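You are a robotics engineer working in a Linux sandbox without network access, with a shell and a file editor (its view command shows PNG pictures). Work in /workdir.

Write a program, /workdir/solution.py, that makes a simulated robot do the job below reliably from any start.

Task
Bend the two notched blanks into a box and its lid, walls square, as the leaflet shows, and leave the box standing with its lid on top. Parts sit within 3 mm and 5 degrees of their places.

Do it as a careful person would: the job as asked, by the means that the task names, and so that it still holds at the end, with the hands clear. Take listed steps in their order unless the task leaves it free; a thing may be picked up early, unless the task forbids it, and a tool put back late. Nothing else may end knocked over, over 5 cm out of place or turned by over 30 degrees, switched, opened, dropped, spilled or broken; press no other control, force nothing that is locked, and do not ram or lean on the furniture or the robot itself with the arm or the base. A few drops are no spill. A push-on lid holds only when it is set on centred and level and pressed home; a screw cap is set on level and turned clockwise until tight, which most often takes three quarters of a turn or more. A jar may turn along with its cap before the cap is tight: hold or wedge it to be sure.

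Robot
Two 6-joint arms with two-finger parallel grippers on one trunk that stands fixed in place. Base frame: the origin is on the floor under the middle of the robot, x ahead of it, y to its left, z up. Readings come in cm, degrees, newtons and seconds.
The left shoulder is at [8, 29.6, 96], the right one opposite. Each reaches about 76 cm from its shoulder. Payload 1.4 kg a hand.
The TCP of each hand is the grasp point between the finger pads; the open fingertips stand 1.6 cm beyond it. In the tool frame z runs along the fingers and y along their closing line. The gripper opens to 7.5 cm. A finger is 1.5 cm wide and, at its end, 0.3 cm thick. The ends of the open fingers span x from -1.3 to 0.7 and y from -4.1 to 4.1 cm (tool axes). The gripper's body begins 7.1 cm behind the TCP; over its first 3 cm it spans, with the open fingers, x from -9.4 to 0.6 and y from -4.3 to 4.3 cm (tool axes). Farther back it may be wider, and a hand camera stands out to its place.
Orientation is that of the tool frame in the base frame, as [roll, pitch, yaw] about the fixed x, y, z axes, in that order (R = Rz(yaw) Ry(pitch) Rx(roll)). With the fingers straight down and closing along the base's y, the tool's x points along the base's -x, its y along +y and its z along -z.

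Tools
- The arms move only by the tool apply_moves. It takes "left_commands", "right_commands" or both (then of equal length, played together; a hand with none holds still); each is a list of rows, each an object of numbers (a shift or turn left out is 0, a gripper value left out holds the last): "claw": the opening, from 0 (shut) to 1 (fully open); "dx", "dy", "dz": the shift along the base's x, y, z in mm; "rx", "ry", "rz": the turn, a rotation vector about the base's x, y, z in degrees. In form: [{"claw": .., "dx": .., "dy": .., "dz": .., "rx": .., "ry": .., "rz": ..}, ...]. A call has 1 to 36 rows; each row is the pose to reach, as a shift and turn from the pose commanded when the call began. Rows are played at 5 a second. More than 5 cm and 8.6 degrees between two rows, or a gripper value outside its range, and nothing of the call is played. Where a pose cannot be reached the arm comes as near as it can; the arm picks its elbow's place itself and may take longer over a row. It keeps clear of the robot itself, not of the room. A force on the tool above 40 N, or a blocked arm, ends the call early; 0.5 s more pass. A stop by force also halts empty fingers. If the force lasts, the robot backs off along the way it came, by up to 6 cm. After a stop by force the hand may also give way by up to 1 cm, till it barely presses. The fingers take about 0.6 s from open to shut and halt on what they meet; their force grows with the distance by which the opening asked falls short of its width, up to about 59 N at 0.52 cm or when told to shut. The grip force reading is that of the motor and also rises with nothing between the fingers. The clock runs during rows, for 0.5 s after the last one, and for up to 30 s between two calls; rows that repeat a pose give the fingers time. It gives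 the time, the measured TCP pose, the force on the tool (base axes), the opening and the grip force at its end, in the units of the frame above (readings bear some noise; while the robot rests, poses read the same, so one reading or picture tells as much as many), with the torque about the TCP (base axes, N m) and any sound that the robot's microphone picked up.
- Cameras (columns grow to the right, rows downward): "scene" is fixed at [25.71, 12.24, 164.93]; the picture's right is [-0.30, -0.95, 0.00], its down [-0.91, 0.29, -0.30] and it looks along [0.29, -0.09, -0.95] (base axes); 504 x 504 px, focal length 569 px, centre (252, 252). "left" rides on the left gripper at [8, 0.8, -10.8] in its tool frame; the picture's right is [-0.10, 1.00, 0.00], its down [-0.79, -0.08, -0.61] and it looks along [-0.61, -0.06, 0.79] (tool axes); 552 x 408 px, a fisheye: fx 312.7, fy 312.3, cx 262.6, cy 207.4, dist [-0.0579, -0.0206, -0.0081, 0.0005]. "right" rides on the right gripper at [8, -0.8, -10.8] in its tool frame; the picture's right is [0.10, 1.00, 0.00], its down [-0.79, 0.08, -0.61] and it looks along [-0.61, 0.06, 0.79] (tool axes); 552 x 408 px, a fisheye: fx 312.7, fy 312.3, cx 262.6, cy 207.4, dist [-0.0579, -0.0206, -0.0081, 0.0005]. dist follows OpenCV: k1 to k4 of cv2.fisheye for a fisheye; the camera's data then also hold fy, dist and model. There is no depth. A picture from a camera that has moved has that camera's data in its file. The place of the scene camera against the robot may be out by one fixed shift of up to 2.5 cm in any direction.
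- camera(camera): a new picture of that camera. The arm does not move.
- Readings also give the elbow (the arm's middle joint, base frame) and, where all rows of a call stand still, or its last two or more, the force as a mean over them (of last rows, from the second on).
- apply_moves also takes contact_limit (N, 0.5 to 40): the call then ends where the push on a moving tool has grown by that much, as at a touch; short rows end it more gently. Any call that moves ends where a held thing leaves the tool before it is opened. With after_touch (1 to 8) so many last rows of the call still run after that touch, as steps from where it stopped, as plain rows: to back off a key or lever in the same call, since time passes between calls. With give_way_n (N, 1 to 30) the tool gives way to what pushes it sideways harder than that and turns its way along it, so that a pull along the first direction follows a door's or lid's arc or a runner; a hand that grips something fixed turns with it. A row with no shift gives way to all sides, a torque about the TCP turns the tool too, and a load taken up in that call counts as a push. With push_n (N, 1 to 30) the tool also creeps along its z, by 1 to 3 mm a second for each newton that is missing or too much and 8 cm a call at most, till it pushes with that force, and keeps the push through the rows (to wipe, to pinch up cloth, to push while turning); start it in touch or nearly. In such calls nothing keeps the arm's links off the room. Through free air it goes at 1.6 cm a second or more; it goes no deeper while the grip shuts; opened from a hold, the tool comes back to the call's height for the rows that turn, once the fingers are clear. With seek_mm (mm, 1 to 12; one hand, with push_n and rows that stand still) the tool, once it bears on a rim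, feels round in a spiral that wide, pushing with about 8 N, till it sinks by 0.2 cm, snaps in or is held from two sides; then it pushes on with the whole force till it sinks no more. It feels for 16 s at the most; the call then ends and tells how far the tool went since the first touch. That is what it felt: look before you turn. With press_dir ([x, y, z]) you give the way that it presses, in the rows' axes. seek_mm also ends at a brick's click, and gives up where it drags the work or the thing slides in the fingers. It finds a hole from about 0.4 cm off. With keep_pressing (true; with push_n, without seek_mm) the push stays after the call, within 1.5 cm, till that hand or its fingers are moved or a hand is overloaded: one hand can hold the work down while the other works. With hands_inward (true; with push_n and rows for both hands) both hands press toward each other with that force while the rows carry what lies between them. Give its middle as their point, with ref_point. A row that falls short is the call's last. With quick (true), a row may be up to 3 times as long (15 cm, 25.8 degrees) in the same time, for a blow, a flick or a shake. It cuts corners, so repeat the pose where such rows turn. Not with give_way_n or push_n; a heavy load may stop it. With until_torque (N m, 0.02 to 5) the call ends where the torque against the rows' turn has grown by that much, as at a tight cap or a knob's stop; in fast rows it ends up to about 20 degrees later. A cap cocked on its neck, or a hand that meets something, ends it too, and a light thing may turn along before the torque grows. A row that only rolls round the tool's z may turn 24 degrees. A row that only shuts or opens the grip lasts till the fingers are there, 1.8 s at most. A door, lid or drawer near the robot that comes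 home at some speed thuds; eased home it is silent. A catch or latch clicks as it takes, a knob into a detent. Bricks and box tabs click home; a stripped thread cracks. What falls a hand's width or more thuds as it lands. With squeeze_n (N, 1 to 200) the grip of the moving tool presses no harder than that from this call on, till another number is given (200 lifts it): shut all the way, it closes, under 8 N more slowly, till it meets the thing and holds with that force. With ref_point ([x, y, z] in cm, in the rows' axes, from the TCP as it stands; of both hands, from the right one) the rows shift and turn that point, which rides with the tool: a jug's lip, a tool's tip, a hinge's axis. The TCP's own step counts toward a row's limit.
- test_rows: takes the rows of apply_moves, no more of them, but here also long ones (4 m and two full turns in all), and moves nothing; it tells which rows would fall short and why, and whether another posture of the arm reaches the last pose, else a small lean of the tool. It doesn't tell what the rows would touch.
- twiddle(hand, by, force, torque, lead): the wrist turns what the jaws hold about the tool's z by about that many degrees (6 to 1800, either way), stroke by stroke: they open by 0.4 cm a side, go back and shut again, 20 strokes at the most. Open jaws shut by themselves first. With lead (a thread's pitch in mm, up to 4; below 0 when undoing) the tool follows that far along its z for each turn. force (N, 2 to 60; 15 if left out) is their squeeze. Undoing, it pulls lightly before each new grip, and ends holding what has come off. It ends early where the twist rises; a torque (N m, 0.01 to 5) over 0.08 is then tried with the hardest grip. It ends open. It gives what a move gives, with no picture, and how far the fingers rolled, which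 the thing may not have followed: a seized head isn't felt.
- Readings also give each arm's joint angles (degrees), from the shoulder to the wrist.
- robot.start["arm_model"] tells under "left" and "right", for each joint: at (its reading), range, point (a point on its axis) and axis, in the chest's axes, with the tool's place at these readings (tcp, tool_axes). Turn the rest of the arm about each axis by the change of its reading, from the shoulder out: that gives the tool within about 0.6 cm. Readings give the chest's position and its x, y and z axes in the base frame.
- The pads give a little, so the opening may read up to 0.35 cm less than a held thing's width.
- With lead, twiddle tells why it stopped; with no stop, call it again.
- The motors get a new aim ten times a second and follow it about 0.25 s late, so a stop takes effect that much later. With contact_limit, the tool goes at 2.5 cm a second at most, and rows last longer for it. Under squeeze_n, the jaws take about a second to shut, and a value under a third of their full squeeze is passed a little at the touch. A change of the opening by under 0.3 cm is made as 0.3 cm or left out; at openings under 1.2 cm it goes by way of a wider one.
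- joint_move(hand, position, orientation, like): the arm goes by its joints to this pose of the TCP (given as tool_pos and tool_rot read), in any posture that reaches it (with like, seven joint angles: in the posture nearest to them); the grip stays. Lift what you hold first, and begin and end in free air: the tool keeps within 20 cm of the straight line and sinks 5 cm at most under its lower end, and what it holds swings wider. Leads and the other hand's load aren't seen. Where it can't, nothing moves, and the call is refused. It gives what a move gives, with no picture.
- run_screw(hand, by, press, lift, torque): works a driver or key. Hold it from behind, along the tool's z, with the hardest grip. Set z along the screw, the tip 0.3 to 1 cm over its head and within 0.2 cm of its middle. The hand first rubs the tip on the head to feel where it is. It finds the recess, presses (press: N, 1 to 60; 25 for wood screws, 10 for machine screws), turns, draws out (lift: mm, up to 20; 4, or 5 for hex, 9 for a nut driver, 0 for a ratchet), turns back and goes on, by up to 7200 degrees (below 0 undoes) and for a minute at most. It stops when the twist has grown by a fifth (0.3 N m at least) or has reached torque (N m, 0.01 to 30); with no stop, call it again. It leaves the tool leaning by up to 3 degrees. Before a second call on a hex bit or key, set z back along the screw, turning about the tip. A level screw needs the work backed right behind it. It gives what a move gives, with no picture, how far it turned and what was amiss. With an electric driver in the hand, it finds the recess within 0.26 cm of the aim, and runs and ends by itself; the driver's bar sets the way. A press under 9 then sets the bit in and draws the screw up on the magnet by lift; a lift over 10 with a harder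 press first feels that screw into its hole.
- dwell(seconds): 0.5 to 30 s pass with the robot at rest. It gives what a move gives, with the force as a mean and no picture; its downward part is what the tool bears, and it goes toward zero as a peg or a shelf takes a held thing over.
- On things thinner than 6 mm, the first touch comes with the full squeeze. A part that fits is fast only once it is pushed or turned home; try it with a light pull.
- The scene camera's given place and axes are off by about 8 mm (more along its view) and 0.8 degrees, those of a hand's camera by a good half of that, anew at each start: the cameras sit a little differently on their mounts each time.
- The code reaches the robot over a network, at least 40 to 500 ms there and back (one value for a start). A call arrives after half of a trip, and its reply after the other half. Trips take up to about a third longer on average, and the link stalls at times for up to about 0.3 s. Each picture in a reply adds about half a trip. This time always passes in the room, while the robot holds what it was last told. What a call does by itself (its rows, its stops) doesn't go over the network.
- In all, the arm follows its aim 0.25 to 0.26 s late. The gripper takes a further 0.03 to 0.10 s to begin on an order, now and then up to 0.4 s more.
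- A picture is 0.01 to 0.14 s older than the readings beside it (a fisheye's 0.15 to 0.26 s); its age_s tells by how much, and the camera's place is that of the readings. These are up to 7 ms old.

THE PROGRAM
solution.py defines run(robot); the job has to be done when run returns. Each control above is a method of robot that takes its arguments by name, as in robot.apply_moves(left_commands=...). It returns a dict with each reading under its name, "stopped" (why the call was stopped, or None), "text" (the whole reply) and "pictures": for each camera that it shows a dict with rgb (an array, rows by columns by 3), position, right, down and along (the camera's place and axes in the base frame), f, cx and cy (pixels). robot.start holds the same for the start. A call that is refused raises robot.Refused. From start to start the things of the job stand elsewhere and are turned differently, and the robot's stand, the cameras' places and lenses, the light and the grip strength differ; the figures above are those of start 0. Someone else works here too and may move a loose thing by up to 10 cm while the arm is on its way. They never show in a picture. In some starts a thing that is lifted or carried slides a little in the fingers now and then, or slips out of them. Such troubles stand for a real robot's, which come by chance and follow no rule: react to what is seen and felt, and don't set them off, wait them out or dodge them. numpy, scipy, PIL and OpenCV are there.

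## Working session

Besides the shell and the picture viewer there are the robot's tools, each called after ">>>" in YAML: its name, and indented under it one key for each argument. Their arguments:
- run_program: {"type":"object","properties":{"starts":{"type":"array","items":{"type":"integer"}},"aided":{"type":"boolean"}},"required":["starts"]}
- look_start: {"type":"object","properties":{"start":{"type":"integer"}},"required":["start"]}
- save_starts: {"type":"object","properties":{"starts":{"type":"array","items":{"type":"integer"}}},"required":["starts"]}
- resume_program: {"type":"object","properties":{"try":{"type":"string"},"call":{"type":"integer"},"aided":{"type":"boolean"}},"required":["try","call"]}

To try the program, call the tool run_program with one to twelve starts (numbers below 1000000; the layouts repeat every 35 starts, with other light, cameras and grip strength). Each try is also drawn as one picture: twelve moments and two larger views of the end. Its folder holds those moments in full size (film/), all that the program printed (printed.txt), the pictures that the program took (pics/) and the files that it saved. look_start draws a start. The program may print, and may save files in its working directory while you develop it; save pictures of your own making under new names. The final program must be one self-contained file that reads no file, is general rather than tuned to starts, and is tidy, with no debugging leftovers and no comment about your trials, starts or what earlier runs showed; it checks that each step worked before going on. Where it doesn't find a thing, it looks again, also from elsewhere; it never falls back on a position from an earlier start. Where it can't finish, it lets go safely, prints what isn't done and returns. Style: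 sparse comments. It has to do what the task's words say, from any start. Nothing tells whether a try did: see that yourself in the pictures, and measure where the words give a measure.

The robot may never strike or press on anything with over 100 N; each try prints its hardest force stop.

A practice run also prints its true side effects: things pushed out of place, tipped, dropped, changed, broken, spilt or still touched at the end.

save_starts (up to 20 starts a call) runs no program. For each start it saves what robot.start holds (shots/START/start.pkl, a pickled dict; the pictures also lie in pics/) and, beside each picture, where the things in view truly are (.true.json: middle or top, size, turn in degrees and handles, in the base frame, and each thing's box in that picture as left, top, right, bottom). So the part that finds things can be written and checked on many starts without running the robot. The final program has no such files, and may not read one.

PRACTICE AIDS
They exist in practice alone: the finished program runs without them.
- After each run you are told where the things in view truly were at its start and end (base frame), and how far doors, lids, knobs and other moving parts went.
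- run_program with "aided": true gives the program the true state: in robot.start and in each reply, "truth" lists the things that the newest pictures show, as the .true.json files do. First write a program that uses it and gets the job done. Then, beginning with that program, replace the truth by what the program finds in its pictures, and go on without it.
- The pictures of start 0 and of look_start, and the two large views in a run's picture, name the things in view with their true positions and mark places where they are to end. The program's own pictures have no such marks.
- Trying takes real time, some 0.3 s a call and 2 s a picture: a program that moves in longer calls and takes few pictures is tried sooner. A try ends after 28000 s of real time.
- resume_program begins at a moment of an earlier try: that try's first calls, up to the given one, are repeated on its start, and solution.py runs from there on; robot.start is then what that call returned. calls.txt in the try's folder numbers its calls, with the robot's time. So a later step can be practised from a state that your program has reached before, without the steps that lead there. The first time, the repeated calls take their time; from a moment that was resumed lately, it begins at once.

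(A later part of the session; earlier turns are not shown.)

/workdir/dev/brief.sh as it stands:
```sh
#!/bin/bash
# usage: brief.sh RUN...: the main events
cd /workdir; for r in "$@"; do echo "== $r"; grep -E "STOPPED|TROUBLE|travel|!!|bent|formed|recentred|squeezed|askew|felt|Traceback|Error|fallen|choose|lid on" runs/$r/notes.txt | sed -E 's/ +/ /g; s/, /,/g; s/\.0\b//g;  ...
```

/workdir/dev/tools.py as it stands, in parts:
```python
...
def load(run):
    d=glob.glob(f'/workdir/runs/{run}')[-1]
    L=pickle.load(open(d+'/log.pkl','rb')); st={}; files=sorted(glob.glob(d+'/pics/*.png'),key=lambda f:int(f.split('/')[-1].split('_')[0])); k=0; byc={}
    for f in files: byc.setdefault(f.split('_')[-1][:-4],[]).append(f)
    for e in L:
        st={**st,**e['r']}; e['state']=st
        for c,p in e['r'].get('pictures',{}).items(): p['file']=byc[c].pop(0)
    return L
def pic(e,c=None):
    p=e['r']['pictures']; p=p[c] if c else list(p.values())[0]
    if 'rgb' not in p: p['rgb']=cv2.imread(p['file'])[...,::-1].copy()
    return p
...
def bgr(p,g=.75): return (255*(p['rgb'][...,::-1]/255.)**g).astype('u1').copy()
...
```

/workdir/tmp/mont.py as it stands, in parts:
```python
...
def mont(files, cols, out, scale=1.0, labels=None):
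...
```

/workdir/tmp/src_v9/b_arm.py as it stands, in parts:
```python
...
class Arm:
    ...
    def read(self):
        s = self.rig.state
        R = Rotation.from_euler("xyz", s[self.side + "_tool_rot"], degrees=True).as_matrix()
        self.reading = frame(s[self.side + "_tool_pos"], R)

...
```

>>> run_program:
  starts: [12,0,2,7]
  aided: true

```text
start 12: the program ran to its end; ended at 1931 s after 824 calls; force stops 0; side effects: tin body on the floor; picture: runs/073_start12/film.png
truly, at the start (base frame, cm): 
truly, at the end (base frame, cm): wide box blank middle [-4.3, 26.4, 0.0], turned 10.0 degrees; narrow lid blank middle [45.0, -3.6, 79.1], turned -3.0 degrees; square steel offcut middle [36.6, -54.7, 76.2], turned 174.0 degrees; square steel offcut middle [42.9, -54.0, 76.3], turned 160.0 degrees; square steel offcut middle [36.3, -57.2, 76.1], turned 104.0 degrees; square steel offcut middle [39.7, -56.1, 76.2], turned 148.0 degrees; small tapping hammer middle [43.6, -27.7, 76.9], turned -170.0 degrees; square steel offcut middle [44.7, -55.8, 76.2], turned 137.0 degrees; square steel offcut middle [36.5, -60.4, 76.3], turned 118.0 degrees; square steel offcut middle [41.5, -58.5, 76.0], turned 111.0 degrees; lid middle [63.8, -42.8, 91.2], turned 97.0 degrees; box forming block middle [44.0, 9.9, 78.2], turned 18.0 degrees; square steel offcut middle [42.7, -61.7, 76.3], turned 178.0 degrees; square steel offcut middle [35.5, -64.7, 76.1], turned 143.0 degrees; square steel offcut middle [39.8, -64.1, 76.3], turned 154.0 degrees; square steel offcut middle [44.6, -62.1, 76.1], turned 129.0 degrees
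truly, parts that move: second long lid flap turns from 0 (shut) to 90 (open) degrees: 0 at the start, 0 to 89 on the way, 89 at the end; first long lid flap turns from 0 (shut) to 90 (open) degrees: 0 at the start, 0 to 90.2 on the way, 90.2 at the end; first long box flap turns from 0 (shut) to 90 (open) degrees: 90.5 at the start, 90.4 to 91 on the way, 91 at the end; second end lid flap turns from 0 (shut) to 90 (open) degrees: 0 at the start, 0 to 90 on the way, 89.8 at the end; first end lid flap turns from 0 (shut) to 90 (open) degrees: 0 at the start, 0 to 92.8 on the way, 92.4 at the end; second end box flap turns from 0 (shut) to 90 (open) degrees: 91.1 at the start, 91 to 91.1 on the way, 91 at the end; second long box flap turns from 0 (shut) to 90 (open) degrees: 91 at the start, 91 to 91.2 on the way, 91.2 at the end; first end box flap turns from 0 (shut) to 90 (open) degrees: 90.1 at the start, 90.1 to 90.1 on the way, 90.1 at the end
Looking again: the box slipped in the left hand.
Looking again: not found: box.
Looking again: lost sight of the box.
Looking again: no clear way to push the box free.
Looking again: no clear way to push the box free.
Looking again: no clear way to push the box free.
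Looking again: no clear way to push the box free.
Looking again: no clear way to push the box free.
Looking again: no clear way to push the box free.
Looking again: no clear way to push the box free.
Not done: the lid is not seen to be on the standing box

start 0: the program ran to its end; ended at 1236 s after 627 calls; force stops 0; side effects: none; picture: runs/073_start0/film.png
truly, at the start (base frame, cm): 
truly, at the end (base frame, cm): narrow lid blank middle [44.9, 27.5, 79.7], turned 30.0 degrees; second long lid flap middle [43.4, 30.0, 78.6], turned to 89.4 degrees (shut 0.0, open 90.0); second end lid flap middle [38.7, 23.8, 78.6], turned to 86.8 degrees (shut 0.0, open 90.0); first end box flap middle [38.8, 23.8, 77.8], turned to 90.3 degrees (shut 0.0, open 90.0); first long lid flap middle [46.4, 25.0, 78.6], turned to 91.4 degrees (shut 0.0, open 90.0); square steel offcut middle [41.6, -49.7, 76.2], turned 174.0 degrees; first long box flap middle [46.2, 25.0, 77.8], turned to 91.7 degrees (shut 0.0, open 90.0); square steel offcut middle [41.3, -52.2, 76.1], turned 104.0 degrees; square steel offcut middle [44.8, -51.1, 76.2], turned 148.0 degrees; square steel offcut middle [47.9, -49.0, 76.3], turned 160.0 degrees; square steel offcut middle [41.5, -55.4, 76.3], turned 118.0 degrees; square steel offcut middle [46.5, -53.5, 76.0], turned 111.0 degrees; square steel offcut middle [49.7, -50.8, 76.2], turned 137.0 degrees; square steel offcut middle [40.5, -59.6, 76.1], turned 143.0 degrees; square steel offcut middle [47.8, -56.7, 76.3], turned 178.0 degrees; square steel offcut middle [44.8, -59.1, 76.3], turned 154.0 degrees
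truly, parts that move: second long lid flap turns from 0 (shut) to 90 (open) degrees: 0 at the start, 0 to 89.4 on the way, 89.4 at the end; first long lid flap turns from 0 (shut) to 90 (open) degrees: 0 at the start, 0 to 91.4 on the way, 91.4 at the end; second end lid flap turns from 0 (shut) to 90 (open) degrees: 0 at the start, 0 to 87 on the way, 86.8 at the end; first end lid flap turns from 0 (shut) to 90 (open) degrees: 0 at the start, 0 to 95.2 on the way, 94.8 at the end; second end box flap turns from 0 (shut) to 90 (open) degrees: 90.9 at the start, 90.7 to 90.9 on the way, 90.7 at the end; first long box flap turns from 0 (shut) to 90 (open) degrees: 91.2 at the start, 91 to 91.7 on the way, 91.7 at the end; second long box flap turns from 0 (shut) to 90 (open) degrees: 90.5 at the start, 90.3 to 92.2 on the way, 92.2 at the end; first end box flap turns from 0 (shut) to 90 (open) degrees: 90.3 at the start, 90.3 to 90.3 on the way, 90.3 at the end
Done: the box stands with its lid on.

start 2: the program ran to its end; ended at 183 s after 150 calls; force stops 0; side effects: none; picture: runs/073_start2/film.png
truly, at the start (base frame, cm): 
truly, at the end (base frame, cm): 
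Looking again: the right camera does not see its fingers.
Looking again: the right camera does not see its fingers.
Looking again: the right camera does not see its fingers.
Looking again: the right camera does not see its fingers.
Looking again: the right camera does not see its fingers.
Looking again: the right camera does not see its fingers.
Looking again: the right camera does not see its fingers.
Looking again: the right camera does not see its fingers.
Looking again: the right camera does not see its fingers.
Looking again: the right camera does not see its fingers.
Not done: the walls of the box are not all bent square; the walls of the lid are not all bent square; the lid is not seen to be on the standing box

start 7: the program ran to its end; ended at 2020 s after 1025 calls; force stops 0; side effects: tin body is still touched; tin body long a is still touched; tin body long b is still touched; picture: runs/073_start7/film.png
truly, at the start (base frame, cm): 
truly, at the end (base frame, cm): wide box blank middle [31.6, 35.5, 92.9], turned -21.0 degrees; narrow lid blank middle [48.6, -13.1, 79.2], turned 7.0 degrees; second long box flap middle [30.4, 32.5, 94.6], turned to 70.7 degrees (shut 0.0, open 90.0); first long box flap middle [32.8, 38.6, 94.5], turned to 69.8 degrees (shut 0.0, open 90.0); second end box flap middle [25.1, 38.1, 94.4], turned to 90.3 degrees (shut 0.0, open 90.0); first end box flap middle [38.1, 33.0, 94.9], turned to 90.8 degrees (shut 0.0, open 90.0); second end lid flap middle [41.5, -13.9, 78.2], turned to 93.1 degrees (shut 0.0, open 90.0); square steel offcut middle [46.6, -54.7, 76.2], turned 174.0 degrees; first long lid flap middle [48.9, -16.0, 78.1], turned to 90.4 degrees (shut 0.0, open 90.0); square steel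 offcut middle [46.3, -57.2, 76.1], turned 104.0 degrees; square steel offcut middle [49.8, -56.1, 76.2], turned 148.0 degrees; lid forming block middle [48.7, -13.1, 77.5], turned 7.0 degrees; square steel offcut middle [52.9, -54.0, 76.3], turned 160.0 degrees; square steel offcut middle [46.5, -60.4, 76.3], turned 118.0 degrees; second long lid flap middle [48.3, -10.2, 78.1], turned to 89.8 degrees (shut 0.0, open 90.0); square steel offcut middle [51.5, -58.5, 76.0], turned 111.0 degrees
truly, parts that move: second long lid flap turns from 0 (shut) to 90 (open) degrees: 0 at the start, 0 to 89.8 on the way, 89.8 at the end; first long lid flap turns from 0 (shut) to 90 (open) degrees: 0 at the start, 0 to 90.4 on the way, 90.4 at the end; second end lid flap turns from 0 (shut) to 90 (open) degrees: 0 at the start, 0 to 93.3 on the way, 93.1 at the end; first end lid flap turns from 0 (shut) to 90 (open) degrees: 0 at the start, 0 to 89.5 on the way, 89.3 at the end; first long box flap turns from 0 (shut) to 90 (open) degrees: 91.6 at the start, 69.8 to 95.3 on the way, 69.8 at the end; first end box flap turns from 0 (shut) to 90 (open) degrees: 90.8 at the start, 90.8 to 90.8 on the way, 90.8 at the end; second long box flap turns from 0 (shut) to 90 (open) degrees: 90 at the start, 70.7 to 95 on the way, 70.7 at the end; second end box flap turns from 0 (shut) to 90 (open) degrees: 90.4 at the start, 90.3 to 90.4 on the way, 90.3 at the end
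Looking again: no clear way to carry the lid to the box.
Looking again: no clear way to carry the lid to the box.
Looking again: no clear way to carry the lid to the box.
Looking again: no clear way to carry the lid to the box.
Looking again: no clear way to carry the lid to the box.
Looking again: no clear way to carry the lid to the box.
Looking again: no clear way to carry the lid to the box.
Looking again: no clear way to carry the lid to the box.
Looking again: the box slipped in the left hand.
Looking again: lost sight of the box.
Not done: the lid is not seen to be on the standing box
```

```bash
cd /workdir; W=110 dev/brief.sh $(ls runs | tail -4) | grep -vE "fallen|lid on" | head -90
```

```text
== 073_start0
[10] choose [166. 0. 0.]
[10] choose [137. 0. 0.]
[52] bent True [-0. 62. -0. 59.] [ 0. -0.] [ 0. -0.1]
[69] squeezed 540 58.0 [ 0.2 0.2 14.8] 
[144] bent True [88. 90. 88. 90.] [0. 0.] [-0.1 0.3]
[154] formed box [89.8 89.7 90.2 90.1] 
[217] bent True [0 43.8 0 50.7] [47.2 -4 79] 1 180 [47.2 -4 77.5] [-0. 41. 0. 36.] [0.0 0.3] [-0.3 0. ]
[249] bent True [0 66.3 0 55.8] [47.3 -3.9 79] 2 180 [47.2 -4 77.5] [-0. 63. -0. 58.] [-0.0 0.3] [-0.2 0. ]
[265] squeezed 589 57.2 [-1.8 -1.4 14.6] [0 87.8 0 90.2] [47.3 -3.9 79] 2 180 -
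[330] bent True [67. 88. 84. 90.] [-0.1 0.1] [0.1 0.1]
[372] bent True [91.9 88.5 82.5 90.6] [47.5 -7.1 79] 76 180 [47.5 -7.2 77.5] [88. 88. 88. 90.] [0. 0.1] [0.3 0
[408] bent True [94.1 88.5 86.4 90.5] [47.4 -7.1 79.3] 76 178 [47.5 -7.2 77.5] [88. 88. 88. 91.] [0. 0.1] [0. 
[453] bent True [94.3 88.5 86.6 90.5] [47.5 -7.1 79.3] 76 178 [47.5 -7.1 77.5] [88. 88. 88. 89.] [0. 0.] [0. 0
[486] bent True [95.2 88.5 87 90.5] [47.5 -7.1 79.4] 76 177 [47.5 -7.1 77.5] [88. 88. 88. 89.] [0. 0.0] [0.0 0
[497] choose [160. 0.]
[497] formed lid [89.4 87.8 90.8 88.9] [95.2 88.5 87 90.5] [47.5 -7.1 79.4] 76 177 [47.5 -7.1 77.5]
== 073_start12
[12] choose [217. 0. 0.]
[12] choose [154. 0. 0.]
[53] bent True [-0. 60. -0. 61.] [0. 0.] [ 0. -0.0]
[72] squeezed 542 50.0 [-0.1 1.7 15.9] 
[141] bent True [88. 90. 88. 90.] [ 0. -0.0] [0. 0.]
[151] formed box [90.2 90.2 90. 90. ] 
[206] bent True [0 38.7 0 44.3] [45.3 -4.1 79] -9 180 [45.2 -4.1 77.5] [-0. 37. -0. 39.] [0. 0.0] [-0.2 0. ]
[251] bent True [0 60.6 0 49.6] [45.1 -4.1 79] -9 180 [45.2 -4.1 77.5] [-0. 59. -0. 59.] [0.1 0. ] [0. 0.5]
[283] bent True [0 60.8 0 49.9] [45.2 -4.1 79] -9 180 [45.2 -4.1 77.5] [-0. 59. -0. 59.] [0.1 0.0] [0. 0.]
[321] bent False [0 61.3 0 53.5] [45.2 -4.1 79] -9 180 [45.2 -4.1 77.5] [-0. 60. -0. 55.] [0.6 1. ] [-0.0 0. ]
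[350] bent False [0 61.4 0 53.6] [45.2 -4.1 79] -9 180 [45.2 -4.1 77.5] [-0. 61. -0. 51.] [0.1 0.1] [0. 0.]
[378] bent False [0 61.5 0 53.7] [45.1 -4.1 79] -9 180 [45.2 -4.1 77.5] [-0. 62. -0. 52.] [0.2 0.3] [ 0. -0.0]
[407] bent True [0 61.7 0 53.9] [45.1 -4.1 79] -9 180 - [-0. 60. -0. 64.] [0.4 0.2] [0.0 0.1 ]
[423] squeezed 590 49.9 [-0.9 -1.4 17.6] [0 87.8 0 89] [45.2 -4 79] -9 180 -
[488] bent True [72. 88. 71. 90.] [-0.1 0.2] [0. 0.]
[518] bent False [77.6 88.5 70.9 89.4] [45.6 -8.7 79] 76 180 [45.6 -8.7 77.5] [77. 88. 70. 90.] [-0.0 0.2] [0.
[567] bent True [92.8 88.5 90 89.4] [45.7 -8.7 79.3] 76 179 - [88. 88. 88. 90.] [-0.0 0.1] [0.0 0.1]
[578] formed lid [92. 88.3 88.3 91. ] [92.8 88.5 90 89.4] [45.7 -8.7 79.3] 76 179 [45.6 -8.7 77.5]
[640] travel left 4.7 7 1.7
[641] STOPPED stopped in row 27 (left hand): the held thing left the tool; the commanded pose is now the measu
[641] !! heard thud,thud
[642] !! heard thud
[643] TROUBLE the box slipped in the left hand [- - - -] [-4.5 26.6 2.9] 6 86 [44 9.9 78.2] | [92.4 89 89.8 90
[653] choose [0. 0. 0. 0. 0. 0.]
[657] choose [0. 0. 0. 0. 0. 0.]
[661] choose [0. 0. 0. 0. 0. 0.]
[665] choose [0. 0. 0. 0. 0. 0.]
[665] travel left 6.8 5 -0.1
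[669] choose [0. 0. 0. 0. 0. 0.]
[669] TROUBLE not found: box [- - - -] [-4.4 25.9 1.8] 3 41 [44 9.9 78.2] | [92.4 89 89.8 90.2] [45 -3.6 79.1]
[679] choose [ 0. 0. 0. 36. 0. 0.]
[683] choose [-0. -0. 0. 0. 0. 0.]
[687] choose [ 0. 0. 0. 0. 31. 53.]
[693] TROUBLE lost sight of the box [- - - -] [-4.3 25.9 1.8] 4 40 [44 9.9 78.2] | [92.4 89 89.8 90.2] [45 -3.
[702] choose [193. 135. 0. 0. 121. 0.]
[706] choose [ 55. 106. 171. 190. 0. 0.]
[710] choose [ 95. 104. 91. 124. 192. 0.]
[714] choose [322. 273. 260. 299. 0. 0.]
[718] choose [100. 193. 85. 104. 0. 0.]
[718] TROUBLE no clear way to push the box free [- - - -] [-4.3 25.9 1.7] 4 38 [44 9.9 78.2] | [92.4 89 89.8 9
[728] choose [ 0. 0. 0. 0. 39. 0.]
[732] choose [0. 0. 0. 0. 0. 0.]
[736] choose [155. 222. 51. 77. 110. 107.]
[736] TROUBLE no clear way to push the box free [- - - -] [-4.3 26 1.6] 5 35 [44 9.9 78.2] | [92.4 89 89.8 90.
[746] choose [65. 40. 52. 43. 70. 69.]
[750] choose [55. 47. 13. 25. 0. 0.]
[754] choose [ 0. 0. 0. 0. 93. 73.]
[754] TROUBLE no clear way to push the box free [- - - -] [-4.3 26.4 0] 10 0 [44 9.9 78.2] | [92.4 89 89.8 90.
[764] choose [39. 35. 25. 29. 36. 41.]
[768] choose [143. 155. 137. 0. 0. 71.]
[772] choose [ 95. 90. 121. 114. 116. 67.]
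[772] TROUBLE no clear way to push the box free [- - - -] [-4.3 26.4 0] 10 0 [44 9.9 78.2] | [92.4 89 89.8 90.
[782] choose [ 0. 0. 39. 29. 18. 16.]
[786] choose [ 0. 0. 42. 35. 30. 40.]
[790] choose [206. 122. 0. 68. 0. 0.]
[790] TROUBLE no clear way to push the box free [- - - -] [-4.3 26.4 0] 10 0 [44 9.9 78.2] | [92.4 89 89.8 90.
[800] choose [44. 0. 18. 21. 35. 55.]
[804] choose [31. 46. 45. 45. 0. 30.]
[808] choose [ 0. 19. 0. 0. 33. 45.]
[808] TROUBLE no clear way to push the box free [- - - -] [-4.3 26.4 0] 10 0 [44 9.9 78.2] | [92.4 89 89.8 90.
[822] TROUBLE no clear way to push the box free [- - - -] [-4.3 26.4 0] 10 0 [44 9.9 78.2] | [92.4 89 89.8 90.
== 073_start2
[12] TROUBLE the right camera does not see its fingers | 
[27] TROUBLE the right camera does not see its fingers | 
[42] TROUBLE the right camera does not see its fingers | 
[57] TROUBLE the right camera does not see its fingers | 
[72] TROUBLE the right camera does not see its fingers | 
[87] TROUBLE the right camera does not see its fingers | 
[102] TROUBLE the right camera does not see its fingers | 
[117] TROUBLE the right camera does not see its fingers | 
[132] TROUBLE the right camera does not see its fingers | 
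[147] TROUBLE the right camera does not see its fingers | 
```

```bash
cd /workdir; sed -n 72,140p src/c_vision.py; python3 - <<'E'
exec(open('/workdir/dev/tools.py').read())
L=load('073_start2'); ims=[]; idx=[i for i,e in enumerate(L[:14]) if i and 'right' in e['r'].get('pictures',{})]
print(idx); mont([bgr(pic(L[i],'right')) for i in idx[:4]],2,'/workdir/tmp/m.png',1,[str(i) for i in idx[:4]])
E
```

```text
# ---------------------------------------------------------------- the gripper's shape

FRONT, TIP = 0.62, 1.5


def finger_outer(z):
    return 0.287 + 0.175 * (TIP - z) + 0.238 * np.maximum(0, -1.18 - z)


def finger_back(z):
    return -0.618 - 0.98 * (1.3 - z) + 0.0373 * z * z


def finger_corners(z):
    """Where a finger touches things: x and thickness at its front and at its back."""
    return (0.69, min(finger_outer(z), 2) - 0.14), (min(0.67 * z - 2.2, finger_back(z)), 0.55 - 0.16 * z)


def finger_outline(gap):
    """Points and directions along the fingers' outline, as the hand's own camera sees it."""
    points, along = [], []
    for s in (-1, 1):
        curves = ((lambda z: np.c_[FRONT + 0 * z, s * (gap / 2 + finger_outer(z)), z], np.arange(1.3, -5.1, -0.2), s),
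                  (lambda z: np.c_[finger_back(z), s * (gap / 2 + 0.034 - 0.054 * z), z], np.arange(0.9, -3, -0.2), -s))
        for curve, z, way in curves:
            points.append(curve(z))
            along.append(way * unit(curve(z + 0.01) - curve(z)))
        points.append([(FRONT, s * (gap / 2 + y), TIP) for y in (0.07, 0.09, 0.11)])
        along.append([(0, -1, 0)] * 3)
    return np.vstack(points), np.vstack(along)


def cuboid(x, y, z):
    return np.array([(a, b, c) for a in np.linspace(*x, 4) for b in np.linspace(*y, 4) for c in np.linspace(*z, 4)])


def gripper_pieces(gap):
    """Convex pieces of fingers and body in the tool frame."""
    pieces = []
    for s in (-1, 1):
        for span in ((1.6, -1.18), (-1.18, -5.3), (-5.3, -7.1)):
            pieces.append(np.array([(x, s * (gap / 2 + y), z) for z in np.linspace(*span, 4)
                                    for x, y in ((FRONT, 0), (FRONT, min(finger_outer(z), 2.5)), (finger_back(z) - 0.1, 0))]))
    return pieces + [cuboid((-9.4, 0.9), (-5, 5), (-10, -6.6))]


def find_mount(view, given, gap):
    """The camera's true pose in the tool frame, from where it sees the fingers; None if unclear."""
    P, along = finger_outline(gap)
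    Q = apply(inv(given), P)
    _, n = view.normals(Q, along @ given[:3, :3])
    grid = np.arange(-1.8, 1.81, 0.12)
    moves = np.stack(np.meshgrid(grid, grid, np.arange(-2, 2.01, 0.4)), -1).reshape(-1, 3)
    u, log = view.pixels(Q[None, ::2] - moves[:, None]), np.log(view.grey + 5)
    score = np.minimum(sample(log, u + 3 * n[::2], 0) - sample(log, u - 3 * n[::2], 0), 0.8).mean(1)
    x = np.r_[0, 0, 0, given[:3, :3] @ moves[score.argmax()]]
    prior = 1 / vec(0.3, 0.3, 0.3, 0.6, 0.6, 0.6) ** 2
    for reach in (7, 5, 3, 3, 2, 2, 2):
        T = nudge(given, x)
        u, n = view.normals(apply(inv(T), P), along @ T[:3, :3])
        steps = np.arange(-reach - 1, reach + 1.01, 0.5)
        grey = sample(view.grey, u[:, None] + n[:, None] * steps[:, None])
        off, rise = peaks(grey[:, 2:] - grey[:, :-2], steps[1:-1])
        r, J = slopes(lambda d: ((view.pixels(apply(inv(nudge(given, x + d)), P)) - u) * n).sum(1) - off, 6)
        w = 2.0 * (rise > 8) / (1 + (r / (0.25 * reach)) ** 2)
        x = x - np.linalg.solve(J.T @ (J * w[:, None]) + np.diag(prior), J.T @ (w * r) + prior * x)
    good = (np.abs(r) < 0.6) & (rise > 8)
    tips = ((np.abs(r) < 1) & (rise > 6))[P[:, 2] == TIP].reshape(2, 3).sum(1)
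    return nudge(given, x) if good.mean() > 0.55 and tips.min() >= 2 else None
[3, 6, 8, 10, 12]
```

View /workdir/tmp/m.png

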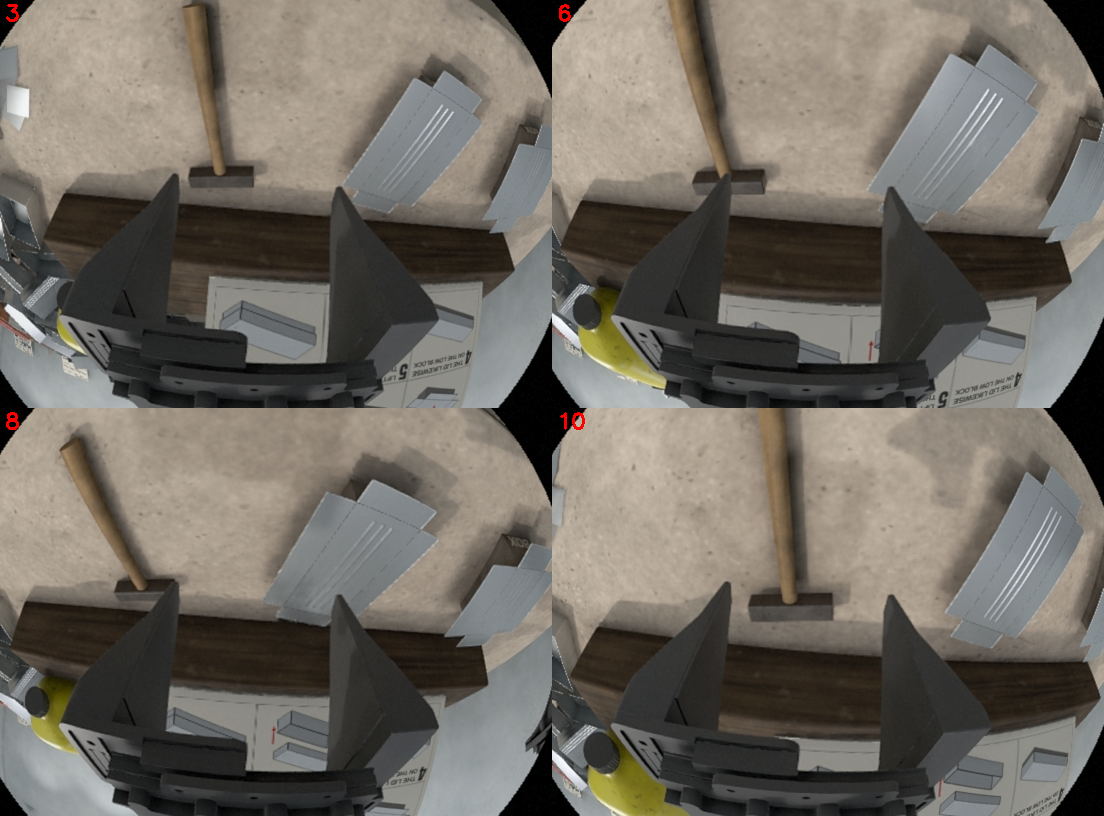

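```bash
cd /workdir; grep -E "bent|formed|squeezed|turn|cheapest|set down|TROUBLE|grasp|landed|picked|travel|slew" runs/073_start7/notes.txt | sed -E 's/ +/ /g; s/, /,/g; s/\.0\b//g' | cut -c1-125 | head -75
```

```text
[56] bent True [-0. 65. -0. 64.] [ 0.3 -0.33] [0. 0.26]
[56] cheapest reach the box 0.27
[76] squeezed 542 50.90 [-0.28 -0.17 16.7 ] 
[79] cheapest turn the block of the box 1.55
[79] slew left box 3.00 -73.84 -1.50 1.07
[86] grasp 544 22.90 [-0.15 0.04 0.97] 
[89] slewed [-0.6 -0.46 -0.08 0.17 -0.29 0.04] [ 1.26 -1.74 0.27] 5.44 [52.23 8.75] 
[91] slewed [-0.9 -0.16 4.69 0.02 0.22 0.24] [ 3.5 -0.28 1.56] 5.44 [52.45 8.75] 
[95] slewed [-0.27 -0.38 -0.46 0.04 -0.28 0.02] [-0.65 0.09 0.15] 5.44 [50.68 8.62] 
[98] slewn [50.43 8.62 80.27] -84.91 
[151] bent True [88. 87. 88. 91.] [ 0.05 -0.02] [ 0. -0.05]
[161] formed box [89.2 86.9 89.2 90.7] 
[161] cheapest turn the block of the box 1.35
[161] slew left box 0.00 69.74 -1.50 1.14
[171] grasp 540 25.80 [-1.06 0.68 -0.36] 
[173] slewed [-0.18 -0.04 -5.27 0. -0.24 0.06] [ 0.22 -0.52 0.48] 5.40 [50.44 8.26] 
[175] slewed [-0.16 -0.17 -0.13 -0.12 -0.09 0.07] [-3.09 2.52 -0.16] 5.40 [49.87 6.78] 
[178] slewn [49.76 6.95 80.35] -22.02 
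[208] bent True [0 47.7 0 24.3] [48.3 -13.6 79] 2 180 [48.1 -13.6 77.5] [-0. 45. -0. 31.] [-0.01 -0.5 ] [0.29 0. ]
[239] bent False [-0. 50. 0. 65.] [-0.18 0.32] [-0.31 -0.09]
[270] bent False [0 49.3 -0 61.1] [48.2 -13.5 79] 2 180 - [-0. 44. 0. 60.] [0.57 0.19] [0. 0.07]
[305] bent True [0 49.7 -0 61.7] [48.3 -13.6 79] 2 180 [48.1 -13.6 77.5] [-0. 58. 0. 63.] [0. 0.11] [0. 0.]
[305] cheapest reach the lid 0.09
[345] bent True [0 65.5 -0 62.4] [48.4 -13.6 79] 2 180 [48.1 -13.6 77.5] [-0. 60. -0. 65.] [ 0. -0.13] [-0.44 0. ]
[345] cheapest reach the lid 0.11
[362] squeezed 588 50.20 [-1.43 -0.65 13.66] [0 89.2 -0 89.7] [48.4 -13.6 79] 2 180 [48.1 -13.6 77.5]
[365] cheapest turn the block of the lid 0.97
[365] slew right lid 0.00 77.77 0.00 0.90
[373] grasp 592 25.10 [-0.51 -0.13 0.19] [0 89.3 -0 89.8] [48.4 -13.6 79.1] 2 180 [48.1 -13.6 77.5]
[375] slewed [-0.29 0.5 -4.42 -0.19 0.01 0.02] [-2.4 -1.15 0.22] 5.90 [ 47.89 -13.35] [0 89.5 -0 90] [48.8 -13.9 79.1] 75 179
[378] slewn [ 48.13 -13.59 79.05] 74.99 [0 89.5 -0 90] [48.8 -13.9 79] 75 180 [48.6 -14.5 77.5]
[423] bent True [71.6 89.5 61.3 90] [48.6 -14.5 79] 75 180 [48.6 -14.5 77.5] [68. 89. 70. 90.] [-0.35 -0.87] [ 0. -0.03]
[472] bent True [89.5 89.5 93.3 90] [48.6 -14.5 79.2] 75 179 - [88. 89. 88. 89.] [0.06 0.07] [0. 0.11]
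[483] formed lid [89.5 88.9 90. 88.9] [89.5 89.5 93.3 90] [48.6 -14.5 79.2] 75 179 [48.6 -14.5 77.5]
[483] cheapest turn the block of the lid 0.76
[483] slew right lid 0.00 -73.07 1.50 0.68
[493] grasp 592 21.50 [-2.43 -0.98 0.09] [89.4 89.6 93.3 90.1] [48.6 -14.6 79.2] 75 179 [48.6 -14.5 77.5]
[495] slewed [ 0.14 -0.09 3.96 0.07 -0.06 0.02] [1.47 0.73 1.32] 5.90 [ 48.05 -14.5 ] [89.3 89.7 93.1 90.3] [48.8 -14.3 79.2]
[497] slewed [ 0.02 -0.32 0.58 -0.06 -0.02 0.06] [-0.21 -0.38 0.01] 5.90 [ 47.91 -13.03] [89.3 89.8 93.1 90.3] [48.6 -13.1 79
[500] slewn [ 48. -13.03 79.11] 6.23 [89.3 89.8 93.1 90.4] [48.6 -13.1 79.2] 7 179 [48.7 -13.1 77.5]
[500] cheapest set the box down 10.46
[500] cheapest turn the box over 15.06
[510] grasp 542 24.90 [-0.21 0.26 1.6 ] [90.8 90 90.4 91.4] [50.4 6.8 80.5] -22 179 [50.4 6.8 78.2]
[521] picked 2.18 1.68 [ 1.57 2.71 -1.27] [90.8 90.4 90.3 91.4] [50.5 6.7 86.4] -22 179 [50.4 6.8 78.2]
[521] cheapest set the box down 10.43
[521] cheapest turn the box over 13.47
[521] turn right [41.59 -2.36 90.12] [48. 20. 76.18] -15.00
[531] grasp 536 13.30 [-0.41 0.02 0.1 ] [90.8 91.4 90.3 91.7] [42.1 -2.7 89.4] 19 67 [50.4 6.8 78.2]
[547] landed [-3.08 0.5 8.16] [-0.05 0.07 0.14 -0.07 -0.02 -0.54] [90.8 91.9 90.3 92.2] [48.5 19.8 76] -15 0 [50.4 6.8 78.2]
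[550] set down [47.86 19.99 75.86] -15.47 [90.8 91.9 90.3 92.2] [48.5 19.8 76] -15 0 [50.4 6.8 78.2]
[550] cheapest set the box down 1.70
[557] grasp 536 11.40 [-1.79 0.25 0.12] [90.8 91.9 90.3 92.2] [48.6 19.8 76.1] -15 0 [50.4 6.8 78.2]
[568] picked 1.29 2.18 [ 0.15 -0.27 -1.3 ] [90.8 92.1 90.3 92.4] [48.5 19.8 81.7] -15 0 [50.4 6.8 78.2]
[568] cheapest set the box down 0.43
[582] landed [-1.65 1.17 6.47] [ 0.4 0.12 0.26 -0.09 -0.05 -0.87] [90.8 92.3 90.3 92.6] [48.7 19.9 76.1] -14 1 [50.4 6.8 78.2
[585] set down [47.98 20.04 75.96] -14.53 [90.8 92.3 90.3 92.6] [48.7 19.9 76] -14 0 [50.4 6.8 78.2]
[585] TROUBLE no clear way to carry the lid to the box [90.8 92.3 90.3 92.6] [48.7 19.9 76] -14 0 [50.4 6.8 78.2] | [89.3 89.
[595] cheapest reach the box 0.24
[595] cheapest set the box down 1.40
[607] grasp 536 11.70 [-0.07 -0.02 0.84] [90.8 92.3 90.3 92.6] [48.7 20 76] -14 0 [50.4 6.8 78.2]
[618] picked 1.10 2.01 [ 2.16 -0.03 -1.32] [90.8 92.6 90.3 92.8] [48.6 20 81.6] -14 0 [50.4 6.8 78.2]
[618] cheapest set the box down 0.43
[630] landed [ 1.02 -0.02 5.18] [-0.17 -0.12 0.24 -0.11 -0.02 -0.81] [90.8 92.8 90.3 93] [48.6 20.1 76.1] -15 2 [50.4 6.8 78.
[633] set down [47.91 20.18 76.04] -14.41 [90.8 92.8 90.3 93] [48.6 20 76] -15 0 [50.4 6.8 78.2]
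[633] TROUBLE no clear way to carry the lid to the box [90.8 92.8 90.3 93] [48.6 20 76] -15 0 [50.4 6.8 78.2] | [89.3 89.8 93
[643] cheapest reach the box 0.14
[643] cheapest set the box down 1.29
[655] grasp 534 12.20 [0.47 0.08 0.82] [90.8 92.8 90.3 93] [48.6 20.1 76] -14 0 [50.4 6.8 78.2]
[666] picked 1.15 1.39 [-0.35 0.23 -1.53] [90.8 93 90.3 93.2] [48.6 20.1 81.7] -15 0 [50.4 6.8 78.2]
[666] cheapest set the box down 0.45
[679] landed [ 0.25 -0.07 6.41] [-0.31 -0.06 0.13 0.01 0.02 -0.84] [90.8 93.2 90.3 93.4] [48.8 20 76.1] -15 1 [50.4 6.8 78.2]
[682] set down [48.01 20.09 76.12] -14.47 [90.8 93.2 90.3 93.4] [48.8 20 76] -15 0 [50.4 6.8 78.2]
[682] TROUBLE no clear way to carry the lid to the box [90.8 93.2 90.3 93.4] [48.8 20 76] -15 0 [50.4 6.8 78.2] | [89.3 89.8 
[692] cheapest reach the box 0.14
[692] cheapest set the box down 1.29
```

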